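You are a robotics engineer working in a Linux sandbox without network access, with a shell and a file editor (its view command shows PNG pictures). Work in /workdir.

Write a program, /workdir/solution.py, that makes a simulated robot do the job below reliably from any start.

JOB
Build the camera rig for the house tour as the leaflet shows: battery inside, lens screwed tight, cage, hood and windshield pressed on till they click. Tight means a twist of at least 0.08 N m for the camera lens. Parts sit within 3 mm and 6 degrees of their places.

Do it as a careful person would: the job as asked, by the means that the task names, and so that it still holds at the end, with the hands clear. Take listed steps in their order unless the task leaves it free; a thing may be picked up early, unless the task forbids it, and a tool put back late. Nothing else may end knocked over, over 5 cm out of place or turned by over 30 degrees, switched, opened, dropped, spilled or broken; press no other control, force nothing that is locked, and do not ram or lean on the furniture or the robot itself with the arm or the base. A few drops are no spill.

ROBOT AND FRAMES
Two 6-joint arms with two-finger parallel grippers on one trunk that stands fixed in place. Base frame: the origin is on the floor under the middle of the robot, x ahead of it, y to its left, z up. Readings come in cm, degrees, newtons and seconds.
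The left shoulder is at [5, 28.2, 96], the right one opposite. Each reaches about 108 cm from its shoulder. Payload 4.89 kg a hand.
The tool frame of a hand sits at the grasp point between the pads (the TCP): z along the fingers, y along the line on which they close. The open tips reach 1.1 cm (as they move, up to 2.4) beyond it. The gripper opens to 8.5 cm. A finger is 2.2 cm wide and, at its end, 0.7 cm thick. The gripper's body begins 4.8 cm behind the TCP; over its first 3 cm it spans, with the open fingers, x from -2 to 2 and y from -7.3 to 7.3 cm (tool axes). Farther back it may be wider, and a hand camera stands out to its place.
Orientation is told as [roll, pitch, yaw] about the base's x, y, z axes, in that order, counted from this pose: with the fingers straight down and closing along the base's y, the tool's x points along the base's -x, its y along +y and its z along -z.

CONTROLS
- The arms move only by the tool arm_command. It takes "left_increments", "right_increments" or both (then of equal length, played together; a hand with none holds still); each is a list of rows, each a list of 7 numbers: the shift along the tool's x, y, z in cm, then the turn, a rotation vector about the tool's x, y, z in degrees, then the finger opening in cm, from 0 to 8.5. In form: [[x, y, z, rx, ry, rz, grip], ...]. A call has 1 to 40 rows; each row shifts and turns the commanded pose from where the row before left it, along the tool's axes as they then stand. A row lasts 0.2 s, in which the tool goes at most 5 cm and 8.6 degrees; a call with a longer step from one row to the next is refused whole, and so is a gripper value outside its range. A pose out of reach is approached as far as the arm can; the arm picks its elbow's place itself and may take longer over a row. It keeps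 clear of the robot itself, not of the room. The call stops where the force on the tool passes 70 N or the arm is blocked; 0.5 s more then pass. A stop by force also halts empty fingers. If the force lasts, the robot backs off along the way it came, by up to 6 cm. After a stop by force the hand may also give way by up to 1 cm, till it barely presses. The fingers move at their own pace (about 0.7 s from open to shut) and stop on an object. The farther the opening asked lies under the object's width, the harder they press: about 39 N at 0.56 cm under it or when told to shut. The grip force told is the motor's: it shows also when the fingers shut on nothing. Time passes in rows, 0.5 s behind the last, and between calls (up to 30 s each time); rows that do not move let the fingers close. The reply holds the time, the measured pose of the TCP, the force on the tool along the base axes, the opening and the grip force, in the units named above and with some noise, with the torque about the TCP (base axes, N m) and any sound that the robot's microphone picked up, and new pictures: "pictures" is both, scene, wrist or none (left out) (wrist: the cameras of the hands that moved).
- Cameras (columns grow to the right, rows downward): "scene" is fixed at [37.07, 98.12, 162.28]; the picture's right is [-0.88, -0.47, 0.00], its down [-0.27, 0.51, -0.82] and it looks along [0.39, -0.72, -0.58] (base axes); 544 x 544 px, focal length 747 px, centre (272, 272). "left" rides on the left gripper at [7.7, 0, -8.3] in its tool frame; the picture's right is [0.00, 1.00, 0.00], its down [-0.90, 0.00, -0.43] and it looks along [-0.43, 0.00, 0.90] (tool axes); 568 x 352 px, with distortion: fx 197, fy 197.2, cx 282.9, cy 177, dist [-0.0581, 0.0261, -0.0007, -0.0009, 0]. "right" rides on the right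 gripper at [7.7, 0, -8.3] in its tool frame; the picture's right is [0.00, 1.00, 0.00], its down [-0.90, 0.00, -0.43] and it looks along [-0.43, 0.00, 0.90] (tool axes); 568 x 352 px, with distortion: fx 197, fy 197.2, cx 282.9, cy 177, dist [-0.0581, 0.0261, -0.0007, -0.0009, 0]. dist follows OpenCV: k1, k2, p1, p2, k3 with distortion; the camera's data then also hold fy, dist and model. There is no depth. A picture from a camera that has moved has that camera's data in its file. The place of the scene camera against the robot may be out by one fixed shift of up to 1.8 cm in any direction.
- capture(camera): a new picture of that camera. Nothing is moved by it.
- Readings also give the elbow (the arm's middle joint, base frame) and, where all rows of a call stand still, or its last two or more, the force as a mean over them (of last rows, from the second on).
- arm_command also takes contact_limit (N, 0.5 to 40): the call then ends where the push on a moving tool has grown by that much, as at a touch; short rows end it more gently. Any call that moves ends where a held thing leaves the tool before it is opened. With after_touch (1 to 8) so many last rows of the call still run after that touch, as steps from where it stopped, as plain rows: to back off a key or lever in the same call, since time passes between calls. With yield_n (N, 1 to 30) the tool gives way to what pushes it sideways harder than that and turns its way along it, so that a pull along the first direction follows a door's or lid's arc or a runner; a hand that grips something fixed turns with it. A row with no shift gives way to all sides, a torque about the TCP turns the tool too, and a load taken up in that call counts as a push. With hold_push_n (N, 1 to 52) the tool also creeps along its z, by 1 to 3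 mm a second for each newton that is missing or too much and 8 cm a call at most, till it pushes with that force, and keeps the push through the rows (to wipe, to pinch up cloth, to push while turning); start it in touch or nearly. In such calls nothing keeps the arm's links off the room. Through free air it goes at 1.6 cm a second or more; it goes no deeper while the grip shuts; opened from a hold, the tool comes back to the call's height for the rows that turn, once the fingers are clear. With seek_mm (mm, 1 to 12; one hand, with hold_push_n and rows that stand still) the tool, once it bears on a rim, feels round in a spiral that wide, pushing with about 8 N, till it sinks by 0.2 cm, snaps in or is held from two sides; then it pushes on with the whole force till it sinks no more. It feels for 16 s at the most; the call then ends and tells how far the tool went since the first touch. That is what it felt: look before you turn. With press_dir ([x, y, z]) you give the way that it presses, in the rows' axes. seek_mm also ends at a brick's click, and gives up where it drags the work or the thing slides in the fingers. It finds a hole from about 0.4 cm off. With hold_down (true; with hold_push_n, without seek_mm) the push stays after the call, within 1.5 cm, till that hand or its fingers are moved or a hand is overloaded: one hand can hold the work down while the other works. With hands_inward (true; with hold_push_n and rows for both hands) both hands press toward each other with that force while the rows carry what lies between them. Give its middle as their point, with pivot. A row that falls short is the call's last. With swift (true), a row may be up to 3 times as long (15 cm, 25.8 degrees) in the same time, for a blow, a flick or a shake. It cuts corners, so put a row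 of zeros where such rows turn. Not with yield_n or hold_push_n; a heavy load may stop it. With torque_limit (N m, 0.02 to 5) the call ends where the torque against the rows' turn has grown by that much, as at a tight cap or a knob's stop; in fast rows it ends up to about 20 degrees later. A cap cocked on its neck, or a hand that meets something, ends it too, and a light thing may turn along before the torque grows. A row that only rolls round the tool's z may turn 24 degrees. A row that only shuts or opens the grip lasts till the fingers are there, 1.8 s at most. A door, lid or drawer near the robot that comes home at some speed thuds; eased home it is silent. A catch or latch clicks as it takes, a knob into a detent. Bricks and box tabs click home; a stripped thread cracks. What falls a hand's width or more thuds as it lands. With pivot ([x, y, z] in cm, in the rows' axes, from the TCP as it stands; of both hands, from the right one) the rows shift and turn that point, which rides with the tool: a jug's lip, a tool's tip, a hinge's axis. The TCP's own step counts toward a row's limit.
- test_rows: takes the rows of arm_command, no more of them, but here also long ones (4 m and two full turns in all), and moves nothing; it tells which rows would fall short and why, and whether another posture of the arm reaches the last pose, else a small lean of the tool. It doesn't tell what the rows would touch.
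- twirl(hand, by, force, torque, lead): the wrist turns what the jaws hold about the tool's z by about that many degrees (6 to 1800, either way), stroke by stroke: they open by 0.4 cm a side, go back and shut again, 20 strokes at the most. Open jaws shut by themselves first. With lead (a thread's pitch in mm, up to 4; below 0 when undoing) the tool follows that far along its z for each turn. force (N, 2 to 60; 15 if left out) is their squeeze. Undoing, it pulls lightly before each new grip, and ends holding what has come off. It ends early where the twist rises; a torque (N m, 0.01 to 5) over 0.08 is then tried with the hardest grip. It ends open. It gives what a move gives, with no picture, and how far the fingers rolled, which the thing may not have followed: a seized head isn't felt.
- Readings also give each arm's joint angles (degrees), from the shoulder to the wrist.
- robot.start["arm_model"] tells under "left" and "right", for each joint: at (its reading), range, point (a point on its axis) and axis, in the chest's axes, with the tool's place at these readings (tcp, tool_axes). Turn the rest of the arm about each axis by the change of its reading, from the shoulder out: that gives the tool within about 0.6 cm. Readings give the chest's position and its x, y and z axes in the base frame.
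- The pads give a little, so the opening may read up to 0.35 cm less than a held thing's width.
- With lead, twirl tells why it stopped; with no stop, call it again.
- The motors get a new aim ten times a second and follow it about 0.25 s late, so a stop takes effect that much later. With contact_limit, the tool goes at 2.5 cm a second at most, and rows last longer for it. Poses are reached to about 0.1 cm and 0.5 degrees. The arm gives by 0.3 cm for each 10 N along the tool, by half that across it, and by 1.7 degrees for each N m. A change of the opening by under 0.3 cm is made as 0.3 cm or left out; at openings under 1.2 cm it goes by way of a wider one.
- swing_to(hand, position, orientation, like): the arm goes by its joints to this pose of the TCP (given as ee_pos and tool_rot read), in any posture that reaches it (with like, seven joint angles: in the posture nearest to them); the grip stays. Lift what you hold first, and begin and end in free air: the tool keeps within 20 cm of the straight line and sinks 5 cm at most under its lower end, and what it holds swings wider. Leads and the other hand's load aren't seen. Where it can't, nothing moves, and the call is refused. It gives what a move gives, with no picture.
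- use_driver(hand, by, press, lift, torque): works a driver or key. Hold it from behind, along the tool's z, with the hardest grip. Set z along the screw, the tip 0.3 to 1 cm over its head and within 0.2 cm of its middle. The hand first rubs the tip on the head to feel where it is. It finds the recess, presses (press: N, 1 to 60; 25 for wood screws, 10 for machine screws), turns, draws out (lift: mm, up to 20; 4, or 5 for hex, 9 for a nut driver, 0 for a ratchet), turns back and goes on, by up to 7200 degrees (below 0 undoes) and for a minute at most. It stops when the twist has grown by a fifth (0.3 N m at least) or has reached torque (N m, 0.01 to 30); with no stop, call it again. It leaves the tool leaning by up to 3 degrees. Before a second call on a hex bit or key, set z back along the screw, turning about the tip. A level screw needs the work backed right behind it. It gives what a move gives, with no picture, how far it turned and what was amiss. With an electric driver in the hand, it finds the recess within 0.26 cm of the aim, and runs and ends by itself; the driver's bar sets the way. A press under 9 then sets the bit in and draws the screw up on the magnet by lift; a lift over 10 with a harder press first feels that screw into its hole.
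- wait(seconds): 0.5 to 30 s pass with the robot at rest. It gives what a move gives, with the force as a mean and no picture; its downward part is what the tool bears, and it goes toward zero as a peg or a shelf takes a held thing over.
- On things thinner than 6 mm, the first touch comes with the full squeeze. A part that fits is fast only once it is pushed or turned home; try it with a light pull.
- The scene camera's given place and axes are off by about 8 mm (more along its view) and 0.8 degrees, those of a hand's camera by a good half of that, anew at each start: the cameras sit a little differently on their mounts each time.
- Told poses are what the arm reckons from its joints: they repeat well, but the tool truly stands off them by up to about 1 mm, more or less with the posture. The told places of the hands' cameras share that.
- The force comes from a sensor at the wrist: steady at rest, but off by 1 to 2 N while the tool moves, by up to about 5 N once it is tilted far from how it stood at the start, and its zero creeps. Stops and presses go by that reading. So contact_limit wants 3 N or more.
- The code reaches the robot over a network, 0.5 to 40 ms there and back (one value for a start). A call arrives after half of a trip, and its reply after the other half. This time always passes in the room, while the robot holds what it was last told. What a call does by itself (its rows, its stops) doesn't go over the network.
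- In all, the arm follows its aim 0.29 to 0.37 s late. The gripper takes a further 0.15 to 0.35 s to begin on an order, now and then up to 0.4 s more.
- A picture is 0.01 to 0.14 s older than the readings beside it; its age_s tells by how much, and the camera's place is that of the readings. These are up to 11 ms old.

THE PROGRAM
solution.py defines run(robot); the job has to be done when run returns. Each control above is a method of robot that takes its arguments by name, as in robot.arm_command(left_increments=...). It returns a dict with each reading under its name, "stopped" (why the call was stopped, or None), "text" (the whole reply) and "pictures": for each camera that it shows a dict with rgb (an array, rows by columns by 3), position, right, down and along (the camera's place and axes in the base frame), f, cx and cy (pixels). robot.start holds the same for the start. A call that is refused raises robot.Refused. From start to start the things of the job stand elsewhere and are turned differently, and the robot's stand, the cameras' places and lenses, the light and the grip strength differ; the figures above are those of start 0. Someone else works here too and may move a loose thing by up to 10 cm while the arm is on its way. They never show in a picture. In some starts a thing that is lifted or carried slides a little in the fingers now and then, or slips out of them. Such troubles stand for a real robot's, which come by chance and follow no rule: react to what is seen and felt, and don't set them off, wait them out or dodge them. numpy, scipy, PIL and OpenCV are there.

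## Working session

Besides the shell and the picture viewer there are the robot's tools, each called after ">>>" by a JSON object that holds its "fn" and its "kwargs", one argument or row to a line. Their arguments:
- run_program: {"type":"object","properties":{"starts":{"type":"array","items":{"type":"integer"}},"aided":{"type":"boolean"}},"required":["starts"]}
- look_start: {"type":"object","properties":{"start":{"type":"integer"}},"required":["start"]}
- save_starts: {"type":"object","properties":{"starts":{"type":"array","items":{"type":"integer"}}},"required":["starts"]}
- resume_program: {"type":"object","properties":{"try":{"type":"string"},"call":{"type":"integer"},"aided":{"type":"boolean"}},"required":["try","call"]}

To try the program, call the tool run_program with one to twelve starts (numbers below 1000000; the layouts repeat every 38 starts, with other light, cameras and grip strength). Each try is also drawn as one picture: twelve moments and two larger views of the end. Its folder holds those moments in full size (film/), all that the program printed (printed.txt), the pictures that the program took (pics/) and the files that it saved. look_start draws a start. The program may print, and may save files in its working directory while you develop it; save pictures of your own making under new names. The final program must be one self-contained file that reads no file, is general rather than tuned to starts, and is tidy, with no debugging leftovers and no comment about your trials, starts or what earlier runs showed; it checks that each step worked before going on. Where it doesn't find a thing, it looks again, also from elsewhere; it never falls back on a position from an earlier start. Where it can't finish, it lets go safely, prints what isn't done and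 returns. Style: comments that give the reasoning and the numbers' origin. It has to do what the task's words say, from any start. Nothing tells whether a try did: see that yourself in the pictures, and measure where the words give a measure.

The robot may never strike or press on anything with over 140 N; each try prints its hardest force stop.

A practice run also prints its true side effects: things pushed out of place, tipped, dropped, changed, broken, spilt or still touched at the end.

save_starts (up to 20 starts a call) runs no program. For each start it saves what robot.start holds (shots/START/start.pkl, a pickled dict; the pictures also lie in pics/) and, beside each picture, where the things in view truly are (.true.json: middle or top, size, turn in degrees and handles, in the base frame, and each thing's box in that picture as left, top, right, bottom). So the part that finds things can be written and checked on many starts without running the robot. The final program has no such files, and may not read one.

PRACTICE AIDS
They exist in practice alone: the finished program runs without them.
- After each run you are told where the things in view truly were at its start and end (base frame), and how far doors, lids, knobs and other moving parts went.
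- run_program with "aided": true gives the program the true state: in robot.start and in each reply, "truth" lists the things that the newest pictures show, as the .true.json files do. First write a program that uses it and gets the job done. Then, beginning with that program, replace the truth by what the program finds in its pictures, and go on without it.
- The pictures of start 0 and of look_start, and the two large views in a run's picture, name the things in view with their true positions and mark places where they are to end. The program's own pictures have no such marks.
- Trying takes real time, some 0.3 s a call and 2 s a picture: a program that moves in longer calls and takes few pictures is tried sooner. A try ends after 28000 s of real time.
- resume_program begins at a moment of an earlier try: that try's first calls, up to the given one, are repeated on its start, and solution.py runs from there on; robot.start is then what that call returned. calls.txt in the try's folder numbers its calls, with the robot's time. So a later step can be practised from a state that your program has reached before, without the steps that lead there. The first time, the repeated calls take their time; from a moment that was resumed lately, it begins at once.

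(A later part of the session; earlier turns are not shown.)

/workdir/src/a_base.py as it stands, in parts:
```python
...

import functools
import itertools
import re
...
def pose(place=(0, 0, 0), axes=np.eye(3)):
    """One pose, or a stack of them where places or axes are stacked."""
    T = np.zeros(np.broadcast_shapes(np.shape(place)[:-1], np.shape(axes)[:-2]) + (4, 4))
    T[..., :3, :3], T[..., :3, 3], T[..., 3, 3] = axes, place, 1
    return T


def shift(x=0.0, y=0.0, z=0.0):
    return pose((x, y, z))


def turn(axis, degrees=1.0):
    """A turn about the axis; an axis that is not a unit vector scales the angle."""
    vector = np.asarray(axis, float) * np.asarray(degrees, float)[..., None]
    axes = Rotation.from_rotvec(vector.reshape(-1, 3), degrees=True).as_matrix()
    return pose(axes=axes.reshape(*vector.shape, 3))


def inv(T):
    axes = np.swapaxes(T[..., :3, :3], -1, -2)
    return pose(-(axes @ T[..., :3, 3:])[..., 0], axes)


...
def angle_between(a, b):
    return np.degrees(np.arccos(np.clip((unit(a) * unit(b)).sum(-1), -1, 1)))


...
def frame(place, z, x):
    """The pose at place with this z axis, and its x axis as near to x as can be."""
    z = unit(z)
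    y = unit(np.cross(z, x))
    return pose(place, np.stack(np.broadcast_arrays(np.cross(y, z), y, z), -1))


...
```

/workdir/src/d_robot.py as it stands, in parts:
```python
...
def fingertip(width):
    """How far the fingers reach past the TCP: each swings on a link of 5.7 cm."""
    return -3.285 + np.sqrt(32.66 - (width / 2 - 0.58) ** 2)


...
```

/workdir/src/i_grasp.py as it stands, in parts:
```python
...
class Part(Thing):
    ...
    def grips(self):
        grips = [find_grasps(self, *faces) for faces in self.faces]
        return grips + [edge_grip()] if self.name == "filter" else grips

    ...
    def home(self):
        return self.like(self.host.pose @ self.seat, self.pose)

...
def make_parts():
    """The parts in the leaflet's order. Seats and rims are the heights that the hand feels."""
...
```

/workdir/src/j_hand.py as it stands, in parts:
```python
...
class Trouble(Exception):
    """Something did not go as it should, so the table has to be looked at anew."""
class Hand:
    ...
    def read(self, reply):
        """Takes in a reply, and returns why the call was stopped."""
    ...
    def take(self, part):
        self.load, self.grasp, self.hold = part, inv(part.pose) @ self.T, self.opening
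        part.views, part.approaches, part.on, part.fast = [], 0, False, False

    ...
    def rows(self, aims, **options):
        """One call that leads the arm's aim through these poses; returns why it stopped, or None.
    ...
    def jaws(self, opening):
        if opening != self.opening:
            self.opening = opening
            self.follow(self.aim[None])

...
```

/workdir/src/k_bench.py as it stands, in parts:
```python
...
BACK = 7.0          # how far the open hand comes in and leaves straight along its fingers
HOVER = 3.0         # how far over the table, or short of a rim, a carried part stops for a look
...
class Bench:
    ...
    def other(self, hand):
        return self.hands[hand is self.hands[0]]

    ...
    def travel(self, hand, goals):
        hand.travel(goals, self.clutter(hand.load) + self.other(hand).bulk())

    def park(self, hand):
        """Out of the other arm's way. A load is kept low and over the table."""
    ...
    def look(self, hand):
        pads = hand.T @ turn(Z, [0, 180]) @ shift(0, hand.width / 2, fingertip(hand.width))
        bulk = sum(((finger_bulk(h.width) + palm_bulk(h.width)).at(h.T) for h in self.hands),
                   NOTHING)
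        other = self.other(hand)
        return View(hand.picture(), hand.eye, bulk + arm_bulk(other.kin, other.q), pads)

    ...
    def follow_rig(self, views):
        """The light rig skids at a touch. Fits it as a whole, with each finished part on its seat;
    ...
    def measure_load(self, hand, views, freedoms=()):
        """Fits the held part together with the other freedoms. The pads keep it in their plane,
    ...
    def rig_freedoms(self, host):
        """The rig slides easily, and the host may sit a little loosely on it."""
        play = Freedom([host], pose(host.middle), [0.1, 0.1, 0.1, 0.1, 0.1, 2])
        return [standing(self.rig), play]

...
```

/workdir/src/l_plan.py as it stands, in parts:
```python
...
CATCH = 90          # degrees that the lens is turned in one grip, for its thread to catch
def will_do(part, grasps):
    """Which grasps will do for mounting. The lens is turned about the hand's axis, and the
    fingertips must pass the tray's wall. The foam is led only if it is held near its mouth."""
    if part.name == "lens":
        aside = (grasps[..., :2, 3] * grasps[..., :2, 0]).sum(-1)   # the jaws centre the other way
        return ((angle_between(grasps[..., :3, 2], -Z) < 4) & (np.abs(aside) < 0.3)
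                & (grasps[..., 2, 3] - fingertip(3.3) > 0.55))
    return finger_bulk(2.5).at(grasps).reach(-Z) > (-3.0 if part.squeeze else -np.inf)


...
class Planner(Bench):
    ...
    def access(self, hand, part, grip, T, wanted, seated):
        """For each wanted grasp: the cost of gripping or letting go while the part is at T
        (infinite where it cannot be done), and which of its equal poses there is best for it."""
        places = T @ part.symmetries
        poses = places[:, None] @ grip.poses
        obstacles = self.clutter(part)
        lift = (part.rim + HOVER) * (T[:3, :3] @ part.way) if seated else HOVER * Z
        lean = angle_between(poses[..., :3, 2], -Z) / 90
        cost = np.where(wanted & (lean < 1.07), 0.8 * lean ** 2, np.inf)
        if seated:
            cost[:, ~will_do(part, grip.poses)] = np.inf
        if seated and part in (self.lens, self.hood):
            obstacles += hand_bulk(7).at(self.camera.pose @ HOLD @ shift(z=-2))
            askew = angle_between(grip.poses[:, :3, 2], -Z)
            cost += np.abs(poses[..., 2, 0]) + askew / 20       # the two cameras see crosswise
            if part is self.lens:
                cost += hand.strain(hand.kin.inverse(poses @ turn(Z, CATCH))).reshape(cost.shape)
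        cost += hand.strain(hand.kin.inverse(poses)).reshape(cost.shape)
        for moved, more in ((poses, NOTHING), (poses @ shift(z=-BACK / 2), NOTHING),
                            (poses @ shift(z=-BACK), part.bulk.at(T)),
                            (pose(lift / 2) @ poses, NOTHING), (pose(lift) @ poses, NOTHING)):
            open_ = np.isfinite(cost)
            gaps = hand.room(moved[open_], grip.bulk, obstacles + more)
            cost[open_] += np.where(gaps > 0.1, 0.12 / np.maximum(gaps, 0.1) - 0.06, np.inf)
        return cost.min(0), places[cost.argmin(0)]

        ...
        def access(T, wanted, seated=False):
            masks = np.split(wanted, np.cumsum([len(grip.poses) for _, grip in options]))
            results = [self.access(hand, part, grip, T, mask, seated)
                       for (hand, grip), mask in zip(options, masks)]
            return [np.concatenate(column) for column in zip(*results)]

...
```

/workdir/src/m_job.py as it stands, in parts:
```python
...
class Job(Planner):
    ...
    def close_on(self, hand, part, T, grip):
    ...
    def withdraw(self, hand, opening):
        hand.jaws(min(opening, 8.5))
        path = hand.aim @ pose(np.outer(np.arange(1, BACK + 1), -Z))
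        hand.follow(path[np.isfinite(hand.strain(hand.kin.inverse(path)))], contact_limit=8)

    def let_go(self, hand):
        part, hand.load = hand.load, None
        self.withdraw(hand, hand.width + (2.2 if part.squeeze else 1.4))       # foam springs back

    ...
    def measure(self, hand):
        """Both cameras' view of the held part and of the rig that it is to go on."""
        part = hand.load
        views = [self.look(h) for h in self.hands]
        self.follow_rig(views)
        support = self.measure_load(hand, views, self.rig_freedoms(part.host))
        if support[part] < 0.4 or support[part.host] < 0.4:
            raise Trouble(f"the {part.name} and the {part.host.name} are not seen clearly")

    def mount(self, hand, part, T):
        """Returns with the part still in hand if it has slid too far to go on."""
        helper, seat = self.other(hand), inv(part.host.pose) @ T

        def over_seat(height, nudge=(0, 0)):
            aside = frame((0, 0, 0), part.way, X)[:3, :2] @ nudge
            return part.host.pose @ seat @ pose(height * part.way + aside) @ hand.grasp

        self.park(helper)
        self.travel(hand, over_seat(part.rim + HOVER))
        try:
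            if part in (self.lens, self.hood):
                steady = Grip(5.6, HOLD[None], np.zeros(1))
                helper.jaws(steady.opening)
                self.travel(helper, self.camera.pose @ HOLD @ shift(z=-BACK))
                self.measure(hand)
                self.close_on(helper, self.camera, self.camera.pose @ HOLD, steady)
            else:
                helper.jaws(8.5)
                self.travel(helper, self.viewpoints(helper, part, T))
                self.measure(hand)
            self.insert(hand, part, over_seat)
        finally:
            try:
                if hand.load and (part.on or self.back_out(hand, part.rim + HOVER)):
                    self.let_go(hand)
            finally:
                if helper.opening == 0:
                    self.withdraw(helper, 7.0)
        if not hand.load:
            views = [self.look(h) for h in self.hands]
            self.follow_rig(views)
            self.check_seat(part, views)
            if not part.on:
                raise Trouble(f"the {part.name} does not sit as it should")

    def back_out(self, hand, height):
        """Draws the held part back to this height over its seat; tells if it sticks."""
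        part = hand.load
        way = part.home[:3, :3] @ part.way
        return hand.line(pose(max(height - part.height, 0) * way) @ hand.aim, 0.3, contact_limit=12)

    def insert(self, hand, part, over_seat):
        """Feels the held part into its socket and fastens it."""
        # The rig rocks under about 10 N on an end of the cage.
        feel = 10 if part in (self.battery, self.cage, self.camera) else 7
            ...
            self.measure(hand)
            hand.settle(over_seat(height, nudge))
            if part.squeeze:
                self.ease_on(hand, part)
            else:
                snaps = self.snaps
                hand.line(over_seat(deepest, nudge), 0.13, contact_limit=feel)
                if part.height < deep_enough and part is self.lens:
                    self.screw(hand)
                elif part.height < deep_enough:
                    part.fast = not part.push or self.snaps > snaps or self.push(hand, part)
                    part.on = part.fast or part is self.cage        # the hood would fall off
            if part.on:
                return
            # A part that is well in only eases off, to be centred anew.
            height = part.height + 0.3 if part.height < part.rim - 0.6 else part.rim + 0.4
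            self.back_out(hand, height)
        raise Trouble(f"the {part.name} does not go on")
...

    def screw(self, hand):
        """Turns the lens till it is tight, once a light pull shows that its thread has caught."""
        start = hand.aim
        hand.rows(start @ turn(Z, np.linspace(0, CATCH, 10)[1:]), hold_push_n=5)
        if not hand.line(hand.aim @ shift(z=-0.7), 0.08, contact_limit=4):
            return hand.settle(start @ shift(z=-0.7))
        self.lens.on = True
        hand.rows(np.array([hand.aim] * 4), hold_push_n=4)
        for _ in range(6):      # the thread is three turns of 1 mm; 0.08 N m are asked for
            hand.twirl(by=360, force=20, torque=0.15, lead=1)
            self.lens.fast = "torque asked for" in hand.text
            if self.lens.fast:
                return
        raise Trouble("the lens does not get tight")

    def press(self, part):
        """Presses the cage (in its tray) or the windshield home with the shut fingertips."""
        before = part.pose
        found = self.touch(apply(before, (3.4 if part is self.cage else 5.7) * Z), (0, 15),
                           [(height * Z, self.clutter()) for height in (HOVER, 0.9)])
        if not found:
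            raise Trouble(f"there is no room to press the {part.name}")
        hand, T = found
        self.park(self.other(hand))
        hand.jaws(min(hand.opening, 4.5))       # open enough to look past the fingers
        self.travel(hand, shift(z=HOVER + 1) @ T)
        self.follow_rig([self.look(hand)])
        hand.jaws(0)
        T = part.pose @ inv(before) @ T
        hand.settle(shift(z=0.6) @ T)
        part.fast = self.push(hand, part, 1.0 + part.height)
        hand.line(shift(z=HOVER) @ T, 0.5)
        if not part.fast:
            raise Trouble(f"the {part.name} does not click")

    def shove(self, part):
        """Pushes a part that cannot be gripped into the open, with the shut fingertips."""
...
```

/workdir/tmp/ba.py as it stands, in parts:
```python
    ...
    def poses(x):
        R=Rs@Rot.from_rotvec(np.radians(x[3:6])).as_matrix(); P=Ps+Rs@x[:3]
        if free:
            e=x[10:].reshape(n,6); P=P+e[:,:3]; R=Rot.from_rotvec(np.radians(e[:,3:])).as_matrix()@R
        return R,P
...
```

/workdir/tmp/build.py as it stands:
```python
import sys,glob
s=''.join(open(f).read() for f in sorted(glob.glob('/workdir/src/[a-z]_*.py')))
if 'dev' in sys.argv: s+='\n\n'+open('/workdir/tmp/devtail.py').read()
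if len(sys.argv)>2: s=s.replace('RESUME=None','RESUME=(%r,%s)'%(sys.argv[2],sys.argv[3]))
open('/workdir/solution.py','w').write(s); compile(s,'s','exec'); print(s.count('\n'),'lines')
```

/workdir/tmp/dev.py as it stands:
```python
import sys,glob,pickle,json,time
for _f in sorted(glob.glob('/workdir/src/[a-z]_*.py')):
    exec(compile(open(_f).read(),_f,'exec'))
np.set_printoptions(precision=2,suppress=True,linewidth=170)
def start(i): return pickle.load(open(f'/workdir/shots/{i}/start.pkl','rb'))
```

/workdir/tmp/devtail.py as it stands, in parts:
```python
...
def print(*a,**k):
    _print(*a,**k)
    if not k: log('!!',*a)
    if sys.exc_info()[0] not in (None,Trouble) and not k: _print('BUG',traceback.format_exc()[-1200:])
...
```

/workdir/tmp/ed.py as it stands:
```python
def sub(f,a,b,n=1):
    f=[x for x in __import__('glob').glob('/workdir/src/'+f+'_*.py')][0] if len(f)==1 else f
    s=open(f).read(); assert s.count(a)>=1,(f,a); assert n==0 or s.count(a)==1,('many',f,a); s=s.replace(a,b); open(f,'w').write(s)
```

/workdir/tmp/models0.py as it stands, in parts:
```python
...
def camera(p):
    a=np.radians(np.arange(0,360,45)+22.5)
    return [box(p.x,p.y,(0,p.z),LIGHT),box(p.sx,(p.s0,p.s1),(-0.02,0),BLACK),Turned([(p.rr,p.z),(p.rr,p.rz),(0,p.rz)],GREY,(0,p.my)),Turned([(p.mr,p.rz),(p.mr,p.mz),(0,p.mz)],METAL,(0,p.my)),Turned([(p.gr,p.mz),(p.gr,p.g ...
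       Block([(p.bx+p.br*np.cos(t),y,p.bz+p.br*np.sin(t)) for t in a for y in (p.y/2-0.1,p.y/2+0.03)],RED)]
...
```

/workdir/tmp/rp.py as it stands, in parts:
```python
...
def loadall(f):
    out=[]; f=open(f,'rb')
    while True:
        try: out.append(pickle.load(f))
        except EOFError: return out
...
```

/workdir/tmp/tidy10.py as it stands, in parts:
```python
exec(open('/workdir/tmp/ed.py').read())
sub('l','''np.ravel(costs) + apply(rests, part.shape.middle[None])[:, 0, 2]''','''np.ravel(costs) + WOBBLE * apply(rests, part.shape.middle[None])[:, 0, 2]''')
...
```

```bash
cd /workdir && cat src/k_bench.py; cat tmp/ed.py; grep -n "def fingertip" -A8 src/d_robot.py; grep -n "^BACK\|^HOVER" src/*.py
```

```text
# ----------------------------------------------------------------------------------------------
# The bench: what is known about the table, and how it is kept up to date by looking
# ----------------------------------------------------------------------------------------------

# The left hand's survey (the right one's is mirrored): the camera's place, the spot that it
# looks at, and the way of the picture's long side. Every spot in reach is seen from three sides.
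SURVEY = [((58, 44, 102), (80, 38, 75), Y), ((58, 12, 102), (80, 20, 75), Y),
          ((70, 20, 104), (79, 0, 75), X), ((80, 6, 102), (83, 24, 75), X),
          ((76, 28, 102), (92, 28, 75), Y), ((88, 32, 104), (83, 30, 75), X),
          ((80, 58, 102), (82, 38, 75), X)]
PARKED = (52, 52, 104)
BACK = 7.0          # how far the open hand comes in and leaves straight along its fingers
HOVER = 3.0         # how far over the table, or short of a rim, a carried part stops for a look
# Before anything is seen: the table with parts of up to 11 cm, and where the leaflet may stand.
UNSEEN = crate((58, 150), 200, (0, 85)) + crate((96, 150), 200, (0, 33)).at(
    shift(96, 0, TABLE_TOP) @ turn(Y, 29) @ shift(-96, 0, 0))
# The ways in which a part may slide between the pads, the near ones and the far ones: its swings
# about the tool's y, small moves round each, and by how much better they must fit to be believed.
SLIDES = [(swings, np.array([(x, 0, z, 0, a, 0) for x in cm for z in cm for a in degrees]), doubt)
          for swings, cm, degrees, doubt in (
              ([0], np.linspace(-2, 2, 33), range(-27, 28, 3), 0.04),
              (range(-80, 81, 20), np.linspace(-5, 5, 51), range(-8, 9, 4), 0.08))]
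# The ways in which the rig may skid on the table.
SKIDS = np.array([(x, y, 0, 0, 0, a) for x in np.linspace(-2.4, 2.4, 33)
                  for y in np.linspace(-2.4, 2.4, 33) for a in range(-9, 10, 3)])


def aims(place, target, rolls=np.arange(0, 360, 15)):
    """Poses of the TCP that put the camera at a place, with the target clear above the fingers."""
    facing = frame(place, np.subtract(target, place), Y)[..., None, :, :]
    return facing @ turn(Z, rolls) @ turn(X, -12) @ inv(CAMERA_MOUNT)


def label_vote(battery, views):
    """Above 0 if the battery's pale print lies 3.4 to 4.8 cm up its broad faces, as it does when
    the battery is the right way round."""
    x, z = np.meshgrid(np.linspace(-0.7, 0.7, 8), np.linspace(0.8, 5.4, 24))
    printed = np.where((z > 3.3) & (z < 4.9), 1.0, 0) - ((z > 2.5) & (z < 3.3) | (z > 4.9))
    pattern = (printed - printed[::-1])[:, 0]
    pattern -= np.polyval(np.polyfit(z[:, 0], pattern, 1), z[:, 0])     # blind to shading
    vote = 0
    for view, side in itertools.product(views, (1, -1)):
        points = apply(battery.pose, np.dstack([x, 0 * x + side * 0.9, z]))
        eye, pixels = view.pose[:3, 3], view.project(points).astype(np.float32)
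        facing = side * unit(eye - battery.middle) @ battery.pose[:3, 1]
        hidden = np.isfinite(view.robot_bulk.cast(eye, unit(points - eye).reshape(-1, 3)))
        if facing > 0.3 and view.eye.inside(pixels).all() and not hidden.any():
            red = cv2.remap(view.image, pixels, None, cv2.INTER_LINEAR)[..., 0]
            vote += facing * np.log(red + 0.05).mean(1) @ pattern
    return vote


def hole_vote(windshield, views):
    """Above 0 if its open end, and not its dome, shows a spot that is darker than all around it.
    It may lie 4 mm off the model's axis. Less light falls into a level hole than an upright one."""
    telling = 0.38 - 0.2 * abs(windshield.pose[2, 2])       # as a logarithm of the brightness
    circle = turn(Z, range(0, 360, 20))[:, :3, 0]
    offsets = np.array(list(itertools.product((-0.4, -0.2, 0, 0.2, 0.4), repeat=3)))[:, None]
    vote = 0
    for view, (side, z) in itertools.product(views, ((-1, 0), (1, 5.5))):
        points = apply(windshield.pose, np.vstack([0.35 * circle, 1.2 * circle]) + z * Z + offsets)
        eye, pixels = view.pose[:3, 3], view.project(points).astype(np.float32)
        rays = points[len(points) // 2] - eye
        facing = -side * unit(rays[0]) @ windshield.pose[:3, 2]
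        hidden = view.robot_bulk.cast(eye, unit(rays)) < np.linalg.norm(rays, axis=1)
        if facing > 0.4 and view.eye.inside(pixels).all() and not hidden.any():
            red = np.log(cv2.remap(view.image, pixels, None, cv2.INTER_LINEAR)[..., 0] + 0.05)
            darker = (np.percentile(red[:, 18:], 25, axis=1) - np.median(red[:, :18], axis=1)).max()
            vote -= side * min(darker - telling, telling) * facing / np.linalg.norm(rays[0])
    return vote


class Bench:
    def __init__(self, robot):
        self.hands = [Hand(robot, "left"), Hand(robot, "right")]
        squarely = range(-45, 46, 15)
        self.table, self.leaflet = Thing("table", yaws=[0]), Thing("leaflet", yaws=squarely)
        self.boards = [Thing("left board", yaws=squarely), Thing("right board", yaws=squarely)]
        self.parts = make_parts()
        self.tripod, self.battery, self.cage, self.camera, self.lens, self.hood = self.parts[:6]
        self.surveys = 0

    @property
    def scene(self):
        things = [self.table, self.leaflet, *self.boards, *self.parts]
        return [thing for thing in things if thing.pose is not None]

    @property
    def edge(self):
        """The x of the table's front edge."""
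        return self.table.middle[0] + self.table.shape.low[0]

    @property
    def rig(self):
        return [self.tripod] + [part for part in self.parts[1:] if part.on]

    @property
    def loads(self):
        return [hand.load for hand in self.hands]

    def other(self, hand):
        return self.hands[hand is self.hands[0]]

    def clutter(self, *without):
        """The bulk of all but the arms. Loose parts are the least certain, and easily upset."""
        total = UNSEEN if self.table.pose is None else NOTHING
        for thing in self.scene:
            if thing not in without:
                known = thing in (self.table, *self.boards, *self.rig)
                total += thing.bulk.grown(0 if known else 0.3).at(thing.pose)
        return total

    def travel(self, hand, goals):
        hand.travel(goals, self.clutter(hand.load) + self.other(hand).bulk())

    def park(self, hand):
        """Out of the other arm's way. A load is kept low and over the table."""
        goal = pose(PARKED * hand.mirror, FINGERS_DOWN)
        if hand.load:
            places = np.array([(x, y, z)
                               for z in (88, 94, 100) for y in (50, 40) for x in (72, 64)])
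            goals = pose(places * hand.mirror, np.array([hand.T[:3, :3], FINGERS_DOWN])[:, None])
            goals = goals.reshape(-1, 4, 4)
            goal = goals[hand.room(goals, hand.laden, self.clutter(hand.load)).argmax()]
        if gap(hand.T, goal)[0] > 1:
            self.travel(hand, goal)

    # Looking

    def look(self, hand):
        pads = hand.T @ turn(Z, [0, 180]) @ shift(0, hand.width / 2, fingertip(hand.width))
        bulk = sum(((finger_bulk(h.width) + palm_bulk(h.width)).at(h.T) for h in self.hands),
                   NOTHING)
        other = self.other(hand)
        return View(hand.picture(), hand.eye, bulk + arm_bulk(other.kin, other.q), pads)

    def look_round(self, hand, stations):
        """A view from each station, or from higher up where there is no room for the hand."""
        views = []
        self.park(self.other(hand))
        hand.jaws(8.5)
        for place, target, wide in stations:
            poses = aims(place + np.outer([0, 4, 8, 12], Z), target).reshape(-1, 4, 4)
            obstacles = self.clutter() + self.other(hand).bulk()
            cost = (np.abs(hand.kin.inverse(poses) - hand.q).max(1) / 300
                    - np.abs(poses[:, :3, 1] @ wide) + np.repeat([0, 0.4, 0.8, 1.2], 24))
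            free = np.flatnonzero(hand.room(poses, hand_bulk(8.5), obstacles) > 1)
            if len(free):
                self.travel(hand, poses[free[cost[free].argsort()[:10]]])
                views.append(self.look(hand))
        return views

    def survey(self):
        """Views of the whole table from the empty hands, from other places each time."""
        offset = np.random.default_rng(self.surveys).normal(0, 3 * (self.surveys > 0), (7, 3))
        self.surveys += 1
        views = []
        for hand in self.hands:
            if not hand.load:
                views += self.look_round(hand, [
                    (place * hand.mirror + aside * [1, 1, 0], target * hand.mirror, wide)
                    for (place, target, wide), aside in zip(SURVEY, offset)])
        return views

    def ground(self, thing):
        """The cells of the FIELD on which the thing may be found."""
        points = np.dstack([FIELD, np.full(FIELD.shape[:2], TABLE_TOP)])
        where = (np.abs(FIELD - self.table.middle[:2]) < self.table.shape.high[:2] - 1).all(-1)
        if thing in self.boards:
            where &= (FIELD[..., 1] > self.table.middle[1]) == (thing is self.boards[0])
        if thing is not self.leaflet:       # neither under the leaflet nor behind it
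            x, y, _ = np.moveaxis(apply(inv(self.leaflet.pose), points), -1, 0)
            where &= (x < 0) | (np.abs(y) > 22)
        return where

    def find(self, thing, views):
        """Searches the views. A find has edges where the model has them: a share of 0.7 or more
        is usual, while shadows and print that are taken for a part stay under 0.5."""
        where, finds = self.ground(thing), []
        # A part that has slipped may also have come to lie on the cage or on the camera.
        shelves = [level for part, level in ((self.cage, 12.2), (self.camera, 17.8)) if part.on]
        for level in [0, 0, 0, *shelves]:
            if level:
                where = np.linalg.norm(FIELD - self.tripod.pose[:2, 3], axis=-1) < 10
            gain, support = search(thing, views, self.scene, where, level)
            finds.append((support * (gain > 0.5), thing.pose))
            if finds[-1][0] > 0.6:
                break
            where = where & (np.linalg.norm(FIELD - thing.middle[:2], axis=-1) > 7)
        support, thing.pose = max(finds, key=lambda find: find[0])
        thing.doubted = False
        thing.views = [view for view in views if view.eye.inside(view.project(thing.middle))]
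        # These two have nearly the same outline either way round.
        vote = {"battery": label_vote, "windshield": hole_vote}.get(thing.name)
        if vote and vote(thing, thing.views) < 0:
            thing.pose = thing.upended
            fit(thing.views, [loose(thing)], self.scene)
        return support

    def first_survey(self):
        """Finds the large things, fits the cameras' true seats to them, then finds the parts."""
        views = self.survey()
        for hand in self.hands:
            get_used_to(hand.eye, [view for view in views if view.eye is hand.eye])
        find_table(self.table, views)
        for thing in (self.leaflet, *self.boards, self.tripod):
            self.find(thing, views)
        support = fit(views, [standing([thing]) for thing in self.scene], self.scene,
                      (5, 4, 3, 2, 1.5, 1, 1, 0.8, 0.8), calibrate=True)
        if min(support.values()) < 0.5:
            for thing in self.scene:
                thing.pose = None
            raise Trouble("the table, its boards and the tripod are not seen clearly")
        self.find_parts(self.parts[1:], views)

    def find_parts(self, parts, views):
        """Large ones first, since each find helps to explain the pictures for the next."""
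        for part in parts:
            part.pose = None
        for part in sorted(parts, key=lambda part: -part.shape.faces[2].mean()):
            if self.find(part, views) < 0.5:
                part.pose = None

    def evidence(self, thing, views):
        """The mean gain of the thing's colours in the views, and how many views' worth is seen."""
        backdrops = [Backdrop(view, [t for t in self.scene if t is not thing]) for view in views]
        _, gain, seen = weigh(thing.shape, thing.pose[None], backdrops, 200)
        return gain[0], seen[0]

    def doubt(self, part):
        """Calls for a new survey, unless the last one has found the part where it was thought to
        be: glare on a glossy face misleads one view, and would do so again."""
        if not part.doubted:
            part.doubted = True
            raise Trouble(f"the {part.name} seems no longer to be where it was")

    def check_for_moves(self, view):
        """A loose part in plain view must be where it was."""
        for part in self.parts:
            if part.pose is not None and not part.on and part not in self.loads:
                if np.linalg.norm(part.middle - view.pose[:3, 3]) < 35:
                    gain, seen = self.evidence(part, [view])
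                    if gain < 0 and seen > 0.7:
                        self.doubt(part)

    def confirm(self, part, view):
        """Refines a lying part's pose with a close view, which has the last word on its place."""
        self.check_for_moves(view)
        part.views.append(view)
        if len(part.views) > 1:
            fit(part.views, [loose(part) if part.ups else standing([part])], self.scene)
        # Only a close view tells which end of a fallen filter has the cut corners.
        unsure = part.name == "filter" and abs(part.pose[2, 1]) > 0.7 and not part.approaches
        before, fits = part.pose, []
        for part.pose in [before, part.upended] if unsure else [before]:
            sliding = Freedom([part], pose(part.middle), [1, 1, 0.002, 0.02, 0.02, 5])
            support = fit([view], [sliding], self.scene, (5, 4, 3, 2, 1.5, 1, 0.8), 0.001)
            fits.append((support[part], part.pose))
        support, part.pose = max(fits, key=lambda result: result[0])
        if support < 0.4:
            part.pose = before
            self.doubt(part)
        # The filter jams in its slot if it is gripped 1.5 degrees askew; the board shows the way.
        slot = part.like(self.boards[1].pose @ FILTER_SLOT, part.pose)
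        if part.name == "filter" and np.less(gap(part.pose, slot), (1, 20)).all():
            part.pose = pose(part.pose[:3, 3], slot[:3, :3])
        part.approaches += 1

    def take_stock(self):
        """A new survey, after which every thing is either seen where it is or counted as lost."""
        if self.table.pose is None:
            return self.first_survey()
        for hand in self.hands:
            if hand.load:       # it may have swung in the fingers, and hang lower than thought
                self.measure_load(hand, [self.look(hand)])
        views = self.survey()

        def stays(thing, freedom):
            return (fit(views, [freedom], self.scene)[thing] > 0.5
                    and self.evidence(thing, views)[0] > 0.3)

        for thing in (self.leaflet, *self.boards):
            if not stays(thing, standing([thing])):
                self.find(thing, views)
        moved = self.tripod not in self.loads and (
            self.tripod.pose is None or not stays(self.tripod, standing(self.rig)))
        if moved:
            self.find_rig(views)
        if self.tripod.on:
            views += self.inspect()
        if moved and len(self.rig) == 1:        # its place has to be judged anew
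            self.tripod.on = False
        lying = [part for part in self.parts[1:] if not part.on and part not in self.loads]
        for part in lying:
            part.views = [view for view in views + part.views[-1:] * part.lodged
                          if part.pose is not None and view.eye.inside(view.project(part.middle))]
        # A part that was reached for twice in vain may have been misread.
        self.find_parts([part for part in lying if part.pose is None or not (
            part.lodged or part.approaches < 2 and stays(part, loose(part)))], views)

    def inspect(self):
        """Looks at the rig from four sides and checks each seat, that of a missing part too."""
        centre = apply(self.tripod.pose, 14 * Z)
        views = [view for hand in self.hands if not hand.load for view in self.look_round(hand, [
            (centre + offset * hand.mirror, centre, Y) for offset in ((-15, 13, 11), (3, 19, 13))])]
        self.follow_rig(views)
        for part in self.parts[1:]:
            if part not in self.loads and (part.on or part.pose is None or part.lodged):
                self.check_seat(part, views)
        return views

    def find_rig(self, views):
        """The tripod's legs look alike, so what it carries helps to tell how it is turned."""
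        carried = {part: np.eye(4) if part is self.tripod else inv(self.tripod.pose) @ part.pose
                   for part in self.rig}
        for part in carried:
            part.pose = None
        self.find(self.tripod, views)
        finds = []
        for T in self.tripod.pose @ turn(Z, [0, 120, 240]):
            for part, offset in carried.items():
                part.pose = T @ offset
            support = fit(views, [standing(self.rig)], self.scene)
            finds.append((np.mean(list(support.values())), support[self.tripod], self.tripod.pose))
        _, support, T = max(finds, key=lambda find: find[0])
        for part, offset in carried.items():
            part.pose = T @ offset
        self.tripod.views = views
        if support < 0.5:
            raise Trouble("the tripod is not seen standing")

    def follow_rig(self, views):
        """The light rig skids at a touch. Fits it as a whole, with each finished part on its seat;
        if its edges are not found nearby, it is searched for."""
        for part in self.rig[1:]:
            if part.fast:
                part.pose = part.home
        before = {part: part.pose for part in self.rig}

        def fitted(move, sigmas):
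            for part, T in before.items():
                part.pose = move @ T
            shares = np.array(list(fit(views, [standing(self.rig)], self.scene, sigmas).values()))
            return (shares.sum() / max((shares > 0).sum(), 1),      # a hidden part has no say
                    self.tripod.pose @ inv(before[self.tripod]))

        support, move = fitted(np.eye(4), (6, 5, 4, 3, 2, 1.5))
        if support < 0.6:
            moves = before[self.tripod] @ small_move(SKIDS) @ inv(before[self.tripod])
            for part, T in before.items():
                part.pose = T
            scores = sum(weigh_edges(part, moves @ T, views, self.scene)
                         for part, T in before.items())
            if fitted(moves[scores.argmax()], (3, 2.5, 2, 1.5))[0] < support:
                fitted(move, (1.5,))

    def check_seat(self, part, views):
        """Looks for the part on its seat and along its way there. It is on if it sits within the
        job's 3 mm and 6 degrees, or is yet to be pressed home. A hidden part stays as it was,
        and so does one that has clicked or is screwed on."""
        if part.host.pose is None or not part.host.on:
            part.on = False
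            return
        if part.fast and part.fastens:
            part.on, part.pose = True, part.home
            return
        before, part.pose = part.pose, part.host.pose @ part.seat
        part.pose = part.pose if before is None else part.like(part.pose, before)
        if self.evidence(part, views)[1] < 0.15:
            part.pose = before
            return
        tried = part.pose @ pose(np.outer(np.arange(0, part.rim + 0.5, 0.1), part.way))
        clearest = tried[weigh_edges(part, tried, views, self.scene).argmax()]
        rest, results = [other for other in self.rig if other is not part], []
        # A looser fit always finds a few more edges, which the seated one is given credit for.
        for part.pose, play, credit in ((tried[0], 0.02, 0.08), (clearest, 0.3, 0)):
            support = fit(views, [standing(rest), loose(part, play, 10 * play)], self.scene)[part]
            gain = self.evidence(part, views)[0]
            results.append((support + credit + 0.2 * min(gain, 0.5), support > 0.4 and gain > -0.2,
                            part.pose))
        _, seen, part.pose = max(results, key=lambda result: result[0])
        allowed = part.rim if part.fastens else 0
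        nearest = part.home @ pose(np.clip(part.height, 0, allowed) * part.way)
        distance, angle = gap(*np.array([part.pose, nearest]) @ pose(part.shape.middle))
        part.on = seen and distance < 0.3 and angle < 6 and part is not self.hood
        part.fast = part.on and not part.fastens
        part.pose, part.views = nearest if part.on else part.pose if seen else None, views

    def likely_slides(self, hand, views, before, swings, slides):
        """The poses, 2.5 mm or more apart, to which the held part has most likely slid."""
        part, pivot = hand.load, pose(apply(before, hand.load.shape.middle), hand.T[:3, :3])
        moves, tried, scores = pivot @ small_move(slides) @ inv(pivot), [], []
        for part.pose in pivot @ turn(Y, swings) @ inv(pivot) @ before:
            pinched = part.bulk.at(inv(hand.T) @ moves @ part.pose).clearance(finger_bulk(0), 0) < 0
            tried.append(moves[pinched] @ part.pose)
            scores.append(weigh_edges(part, tried[-1], views, self.scene))
        tried, scores = np.concatenate(tried), np.concatenate(scores)
        tried = tried[np.argsort(-scores)[:np.sum(scores > 0.8 * scores.max())]]
        corners, kept = part.shape.hull[::len(part.shape.hull) // 8], []
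        while len(tried) and len(kept) < 5:
            kept.append(tried[0])
            tried = tried[np.abs(apply(tried - tried[0], corners)).max((1, 2)) > 0.25]
        return kept

    def measure_load(self, hand, views, freedoms=()):
        """Fits the held part together with the other freedoms. The pads keep it in their plane,
        but within that it may have slid by more than a fit from its old pose would find."""
        part, before, shape = hand.load, hand.load.pose, hand.load.shape
        if part.squeeze:
            part.shape = Squashed(shape, hand.grasp[:3, 1], min(hand.width / 3.32, 1))
        play = 0.1 if len(views) > 1 else 0.002     # one view cannot tell depth

        def fitted(start, others=(), sigmas=(2, 1.7, 1.4, 1.2, 1, 0.8)):
            part.pose = start
            between = Freedom([part], pose(part.middle, hand.T[:3, :3]),
                              [0.5, play, 0.5, 10 * play, 10, 10 * play])
            return fit(views, [between, *others], self.scene, sigmas)

        support = fitted(before, freedoms, (3, 2.5, 2, 1.7, 1.4, 1.2, 1, 0.8, 0.8))
        merit, best = support[part], part.pose
        for swings, slides, doubt in SLIDES:
            for start in self.likely_slides(hand, views, before, swings, slides):
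                found = fitted(start)[part]
                if found - doubt > merit:
                    merit, support[part], best = found - doubt, found, part.pose
            if support[part] > 0.72:
                break
        part.pose, part.shape, hand.grasp = best, shape, inv(best) @ hand.T
        return support

    def rig_freedoms(self, host):
        """The rig slides easily, and the host may sit a little loosely on it."""
        play = Freedom([host], pose(host.middle), [0.1, 0.1, 0.1, 0.1, 0.1, 2])
        return [standing(self.rig), play]

    def viewpoints(self, hand, part, target):
        """Poses from which the free hand sees the held part meet its seat, the best first: near,
        unhidden, from a little above, and across the line of sight of the hand that holds it."""
        worker = self.other(hand)
        at_rim = target @ pose(part.rim * part.way)
        spot = apply(at_rim, part.shape.middle - part.way * np.ptp(part.shape.hull @ part.way) / 2)
        path = target @ pose(np.outer([0, part.rim + HOVER], part.way)) @ worker.grasp
        path = np.concatenate([path, path[:1] @ shift(z=-BACK)])
        sweep = (hand_bulk(worker.width + 1.4).at(path)
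                 + arm_bulk(worker.kin, worker.kin.inverse(path)))
        sweep = sum((Bulk(poses, sweep.halves, sweep.radii) for poses in sweep.poses), NOTHING)
        ways = DIRECTIONS[(DIRECTIONS[:, 2] > 0.15) & (DIRECTIONS[:, 2] < 0.8)]
        places = np.vstack([spot + distance * ways for distance in (14, 19)])
        points = apply(at_rim, part.shape.points[::len(part.shape.points) // 40])
        hiders = [thing for thing in self.rig if thing is not part.host]
        own_line = unit(spot - (at_rim @ worker.grasp @ CAMERA_MOUNT)[:3, 3])
        merit = []
        for place in places:
            depth, _ = first_hit(place, unit(points - place),
                                 hand_bulk(worker.width).at(at_rim @ worker.grasp), hiders)
            shown = np.mean(depth > np.linalg.norm(points - place, axis=1))
            across = np.linalg.norm(np.cross(unit(spot - place), own_line))
            backed = min(0.5 - unit(spot - place)[2], 1)        # by the table rather than the wall
            merit.append(shown * across * backed * np.linalg.norm(spot - place) ** -0.5)
        poses = aims(places, spot, np.arange(0, 360, 30))
        merit = np.array(merit)[:, None] * (1 - 0.15 * np.abs(poses[..., 2, 1]))
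        poses, merit = poses.reshape(-1, 4, 4), merit.ravel()
        merit /= 1 + hand.strain(hand.kin.inverse(poses))
        merit[hand.room(poses, hand_bulk(hand.width), self.clutter() + sweep) < 1.9] = 0
        if merit.max() == 0:
            raise Trouble(f"there is no place from which to watch the {part.name}")
        best = merit.reshape(len(places), -1).argmax(1) + np.arange(len(places)) * 12
        best = best[np.argsort(-merit[best])[:15]]
        return poses[best[merit[best] > 0]]
def sub(f,a,b,n=1):
    f=[x for x in __import__('glob').glob('/workdir/src/'+f+'_*.py')][0] if len(f)==1 else f
    s=open(f).read(); assert s.count(a)>=1,(f,a); assert n==0 or s.count(a)==1,('many',f,a); s=s.replace(a,b); open(f,'w').write(s)
83:def fingertip(width):
84-    """How far the fingers reach past the TCP: each swings on a link of 5.7 cm."""
85-    return -3.285 + np.sqrt(32.66 - (width / 2 - 0.58) ** 2)
86-
87-
88-def finger_links(width):
89-    """The pivots (0, y, z) of one finger's linkage: inner root, inner end, outer end, knuckle."""
90-    tip, swing = fingertip(width), np.radians(46) * (1 - width / 8.5) - 0.12
91-    return np.array([(0, 1.32, -7.75), (0, width / 2 + 0.75, tip - 4.45),
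src/k_bench.py:14:BACK = 7.0          # how far the open hand comes in and leaves straight along its fingers
src/k_bench.py:15:HOVER = 3.0         # how far over the table, or short of a rim, a carried part stops for a look
```

```bash
cd /workdir && cat > tmp/t91.py <<'E'
exec(open('/workdir/tmp/rp.py').read())
P={p.name:p for p in make_parts()}
for nm in ('lens','hood'):
    g=P[nm].grips[0]; ok=will_do(P[nm],g.poses)&(angle_between(g.poses[:,:3,2],-Z)<4)
    print(nm,np.round(g.poses[ok,2,3]-fingertip(g.width),2),g.costs[ok])
for d in sorted(glob.glob('/workdir/runs/0[56]*')):
    try: rec=loadall(d+'/rec.pkl'); st=loadall(d+'/states.pkl')
    except Exception as e: continue
    tw=[n for n,r in enumerate(rec) if n and r[0]=='twirl']
    if not tw: continue
    s=rec[tw[0]][1]['hand']; x=[x for x in st if x[0]<tw[0] and x[2][s][2]=='lens']
    if not x: continue
    G=x[-1][2][s][3]
    print(d.split('/')[-1],'tip %.2f'%(G[2,3]-fingertip(3.3)),'aside %.2f'%(G[:2,3]@G[:2,0]),'w',rec[tw[0]-1][2][s+'_width'],len(tw))
E
python tmp/t91.py
```

```text
lens [0.98 0.78 0.98 0.78] [0.99 0.84 0.99 0.84]
hood [0.9 0.3 0.2 0.9 0.3 0.2] [1.25 0.82 0.8  1.25 0.82 0.8 ]
050_start93 tip 0.85 aside -0.02 w 3.28 3
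050_start94 tip 0.92 aside 0.11 w 3.28 3
051_start124 tip 0.67 aside 0.12 w 3.26 3
051_start89 tip 0.70 aside -0.04 w 3.23 3
051_start90 tip 0.71 aside 0.09 w 3.24 3
051_start91 tip 0.65 aside 0.08 w 3.29 3
051_start95 tip 0.75 aside -0.08 w 3.25 3
051_start96 tip 1.10 aside -0.00 w 3.23 3
052_start100 tip 0.71 aside -0.06 w 3.29 3
052_start101 tip 0.86 aside 0.12 w 3.25 3
052_start103 tip 0.83 aside -0.04 w 3.26 3
052_start104 tip 0.82 aside -0.06 w 3.29 3
052_start97 tip 0.67 aside -0.06 w 3.28 3
052_start99 tip 0.88 aside -0.05 w 3.28 3
053_start105 tip 0.83 aside -0.15 w 3.24 3
053_start106 tip 0.83 aside 0.08 w 3.23 3
053_start107 tip 0.90 aside -0.21 w 3.29 3
053_start108 tip 0.63 aside -0.12 w 3.29 3
053_start109 tip 0.79 aside 0.04 w 3.27 3
053_start138 tip 0.94 aside -0.03 w 3.24 3
054_start111 tip 0.89 aside 0.04 w 3.28 3
054_start113 tip 0.72 aside 0.02 w 3.27 3
054_start114 tip 0.69 aside -0.02 w 3.26 3
054_start115 tip 0.66 aside -0.05 w 3.28 3
054_start116 tip 0.71 aside 0.04 w 3.25 3
054_start135 tip 0.73 aside -0.02 w 3.25 3
058_start139 tip 0.68 aside -0.06 w 3.29 3
058_start140 tip 0.72 aside 0.03 w 3.29 3
058_start142 tip 0.86 aside -0.01 w 3.27 3
058_start143 tip 0.80 aside -0.10 w 3.24 3
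059_start141 tip 0.82 aside 0.02 w 3.27 3
060_start144 tip 0.77 aside 0.10 w 3.24 3
060_start145 tip 0.73 aside 0.03 w 3.25 3
060_start146 tip 1.14 aside -0.17 w 3.24 3
060_start147 tip 0.81 aside -0.14 w 3.23 3
060_start148 tip 0.70 aside -0.04 w 3.28 3
060_start9 tip 0.82 aside -0.08 w 3.26 3
062_start149 tip 0.91 aside -0.08 w 3.29 3
062_start150 tip 0.85 aside -0.06 w 3.25 3
062_start151 tip 0.79 aside 0.02 w 3.24 3
062_start152 tip 0.90 aside 0.00 w 3.27 3
062_start153 tip 0.61 aside 0.02 w 3.27 3
062_start154 tip 0.62 aside -0.12 w 3.28 3
065_start155 tip 0.71 aside -0.26 w 3.23 3
065_start156 tip 0.74 aside -0.11 w 3.28 3
065_start157 tip 0.91 aside -0.06 w 3.29 3
065_start158 tip 0.97 aside -0.04 w 3.27 3
065_start159 tip 2.58 aside -0.05 w 2.77 6
065_start160 tip 0.90 aside -0.04 w 3.28 3
```

```bash
cd /workdir && rm -rf /tmp/src_bak6 && cp -r src /tmp/src_bak6 && sed -n 1,40p src/a_base.py && cat > /tmp/e1.py <<'E'
exec(open('/workdir/tmp/ed.py').read())
sub('a','import functools\n','import contextlib\nimport functools\n')
sub('l','''    """Which grasps will do for mounting. The lens is turned about the hand's axis, and the
    fingertips must pass the tray's wall. The foam is led only if it is held near its mouth."""
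    if part.name == "lens":
        aside = (grasps[..., :2, 3] * grasps[..., :2, 0]).sum(-1)   # the jaws centre the other way
        return ((angle_between(grasps[..., :3, 2], -Z) < 4) & (np.abs(aside) < 0.3)
                & (grasps[..., 2, 3] - fingertip(3.3) > 0.55))
''','''    """Which grasps will do for mounting. The lens is turned about the hand's axis; the fingertips
    must pass the tray's wall, yet reach well onto the barrel, which ends at 2.36 cm. The foam is
    led only if it is held near its mouth."""
    if part.name == "lens":
        aside = (grasps[..., :2, 3] * grasps[..., :2, 0]).sum(-1)   # the jaws centre the other way
        tips = grasps[..., 2, 3] - fingertip(3.3)
        return ((angle_between(grasps[..., :3, 2], -Z) < 4) & (np.abs(aside) < 0.3)
                & (tips > 0.55) & (tips < 1.6))
''')
sub('m','''        """Both cameras' view of the held part and of the rig that it is to go on."""
        part = hand.load
        views = [self.look(h) for h in self.hands]
        self.follow_rig(views)
        support = self.measure_load(hand, views, self.rig_freedoms(part.host))
        if support[part] < 0.4 or support[part.host] < 0.4:
            raise Trouble(f"the {part.name} and the {part.host.name} are not seen clearly")

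    def mount(self, hand, part, T):
        """Returns with the part still in hand if it has slid too far to go on."""
        helper, seat = self.other(hand), inv(part.host.pose) @ T

        def over_seat(height, nudge=(0, 0)):
            aside = frame((0, 0, 0), part.way, X)[:3, :2] @ nudge
            return part.host.pose @ seat @ pose(height * part.way + aside) @ hand.grasp

        self.park(helper)
        self.travel(hand, over_seat(part.rim + HOVER))
        try:
''','''        """Both cameras' view of the rig, and of the held part that is to go on it."""
        part, views = hand.load, [self.look(h) for h in self.hands]
        self.follow_rig(views)
        if part:
            support = self.measure_load(hand, views, self.rig_freedoms(part.host))
            if support[part] < 0.4 or support[part.host] < 0.4:
                raise Trouble(f"the {part.name} and the {part.host.name} are not seen clearly")

    @contextlib.contextmanager
    def assisted(self, hand, part, T):
        """The other hand watches the part go on at T; for the lens and the hood it also holds the
        camera. Whatever happens meanwhile, both hands come away from the rig in the end."""
        helper = self.other(hand)
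        try:
''')
sub('m','''            self.insert(hand, part, over_seat)
        finally:
            try:
                if hand.load and (part.on or self.back_out(hand, part.rim + HOVER)):
                    self.let_go(hand)
            finally:
                if helper.opening == 0:
                    self.withdraw(helper, 7.0)
        if not hand.load:
''','''            yield
        finally:
            try:
                if hand.load and (part.on or self.back_out(hand, part.rim + HOVER)):
                    self.let_go(hand)
            finally:
                if helper.opening == 0:
                    self.withdraw(helper, 7.0)

    def mount(self, hand, part, T):
        """Returns with the part still in hand if it has slid too far to go on."""
        seat = inv(part.host.pose) @ T

        def over_seat(height, nudge=(0, 0)):
            aside = frame((0, 0, 0), part.way, X)[:3, :2] @ nudge
            return part.host.pose @ seat @ pose(height * part.way + aside) @ hand.grasp

        self.park(self.other(hand))
        self.travel(hand, over_seat(part.rim + HOVER))
        with self.assisted(hand, part, T):
            self.insert(hand, part, over_seat)
        if not hand.load:
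''')
sub('m','''                    self.screw(hand)
''','''                    self.screw(hand, CATCH)
''')
sub('m','''    def screw(self, hand):
        """Turns the lens till it is tight, once a light pull shows that its thread has caught."""
        start = hand.aim
        hand.rows(start @ turn(Z, np.linspace(0, CATCH, 10)[1:]), hold_push_n=5)
''','''    def screw(self, hand, first_turn):
        """Turns the lens till it is tight, once a light pull shows that its thread has caught."""
        start = hand.aim
        hand.rows(start @ turn(Z, np.linspace(0, first_turn, 10)[1:]), hold_push_n=5)
''')
sub('m','''            if self.lens.fast:
                return
        raise Trouble("the lens does not get tight")
''','''            if self.lens.fast:
                return
            if hand.empty and hand.width < 1:
                raise Trouble("the jaws have slipped off the lens")
        raise Trouble("the lens does not get tight")

    def screw_again(self):
        """Takes a new grip on a lens that sits on the mount but is not tight. It gets no first
        turn, which has no limit to its torque and might strip a thread that is nearly home."""
        lens, grip, options = self.lens, self.lens.grips[0], []
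        for hand in self.hands:
            costs, places = self.access(hand, lens, grip, lens.pose, True, True)
            best = (costs + grip.costs).argmin()
            options.append((costs[best], hand, inv(lens.pose) @ places[best] @ grip.poses[best]))
        cost, hand, grasp = min(options, key=lambda option: option[0])
        if np.isinf(cost):
            raise Trouble("no hand gets to the lens")
        self.park(self.other(hand))
        hand.jaws(grip.opening)
        self.travel(hand, lens.pose @ grasp @ shift(z=-BACK))
        with self.assisted(hand, lens, lens.pose):
            self.close_on(hand, lens, lens.pose @ grasp, grip)
            hand.take(lens)
            self.screw(hand, 0)
''')
sub('m','if hand.empty and hand.width < 1:','if hand.width < 1:')
sub('m','''            if part is self.lens:
                raise Trouble("the lens is on but not tight")
            return self.press(part)
''','''            return self.screw_again() if part is self.lens else self.press(part)
''')
E
python /tmp/e1.py && awk 'length>100' src/*.py; python tmp/build.py dev 065_start159 188; head -5 runs/065_start159/calls.txt; sed -n 186,190p runs/065_start159/calls.txt
```

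```text
"""Builds the camera rig in the leaflet's order.

The hands' cameras survey the table, and a model of each thing is fitted to their pictures. The
tripod is set where both hands reach it. Then, part by part, one hand brings the part, changing its
grasp on the table if need be, while the other one watches or holds the camera. A part counts as on
when it is seen on its seat; cage, hood and windshield must also have clicked, and the lens must
have taken its torque. Whatever goes amiss leads to a new survey and a new plan.
"""

import functools
import itertools
import re

import cv2
import numpy as np
from scipy import ndimage
from scipy.spatial import ConvexHull
from scipy.spatial.transform import Rotation

# ----------------------------------------------------------------------------------------------
# Poses: 4 x 4 matrices or stacks of them, lengths in cm, angles in degrees
# ----------------------------------------------------------------------------------------------

X, Y, Z = np.eye(3)
FINGERS_DOWN = np.diag([-1.0, 1.0, -1.0])       # the tool's axes at roll = pitch = yaw = 0


def unit(v):
    v = np.asarray(v, float)
    return v / np.maximum(np.linalg.norm(v, axis=-1, keepdims=True), 1e-12)


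def pose(place=(0, 0, 0), axes=np.eye(3)):
    """One pose, or a stack of them where places or axes are stacked."""
    T = np.zeros(np.broadcast_shapes(np.shape(place)[:-1], np.shape(axes)[:-2]) + (4, 4))
    T[..., :3, :3], T[..., :3, 3], T[..., 3, 3] = axes, place, 1
    return T


def shift(x=0.0, y=0.0, z=0.0):
2752 lines
1 2.8 s arm_command
2 4.8 s arm_command
3 4.8 s capture
4 7.5 s arm_command
5 7.5 s capture
186 507.6 s arm_command
187 508.8 s arm_command
188 512.3 s arm_command
189 516.6 s arm_command
190 517.9 s arm_command
```

>>> {"fn": "resume_program", "kwargs": {
  "try": "065_start159",
  "call": 188
}}

```text
start 159: the program ran to its end; ended at 1106 s after 258 calls; force stops 0; side effects: none; picture: runs/066_start159/film.png
truly, at the start (base frame, cm): tripod grip middle [79.0, 2.7, 79.0], turned 130.0 degrees; battery pack middle [91.5, 28.6, 77.9], turned -148.0 degrees; video camera middle [79.5, 19.2, 76.6], turned -74.0 degrees; video light middle [93.5, -27.4, 78.0], turned 104.0 degrees; light filter middle [75.5, -34.1, 77.4], turned -90.0 degrees; microphone middle [66.6, -20.8, 78.0], turned -6.0 degrees; camera cage middle [78.2, 47.4, 76.0], turned -156.0 degrees; camera lens middle [87.0, -31.4, 76.3], turned 163.0 degrees; lens hood middle [81.8, -39.1, 75.7], turned 102.0 degrees; foam windshield middle [67.0, -13.2, 76.9], turned -168.0 degrees; parts board middle [79.0, 31.2, 75.0], turned -85.0 degrees; parts board middle [82.6, -26.6, 75.2], turned -90.0 degrees
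truly, at the end (base frame, cm): tripod grip middle [78.8, 0.1, 79.0], turned -92.0 degrees; video camera middle [76.5, 0.2, 89.0], turned -91.0 degrees; video light middle [76.4, -6.7, 89.4], turned -92.0 degrees; light filter middle [75.4, -6.6, 91.4], turned -91.0 degrees; microphone middle [76.9, 6.9, 90.3], turned 102.0 degrees; camera cage middle [76.8, 0.2, 85.4], turned -91.0 degrees; camera lens middle [73.7, 0.3, 89.6], turned -91.0 degrees; lens hood middle [71.8, 0.3, 89.6], turned -91.0 degrees; foam windshield middle [76.9, 6.9, 93.3], turned 127.0 degrees
Looking again, since the lens has slipped out of the right hand.
Done.
calls 258 959s cpu 89s 384 MB
```

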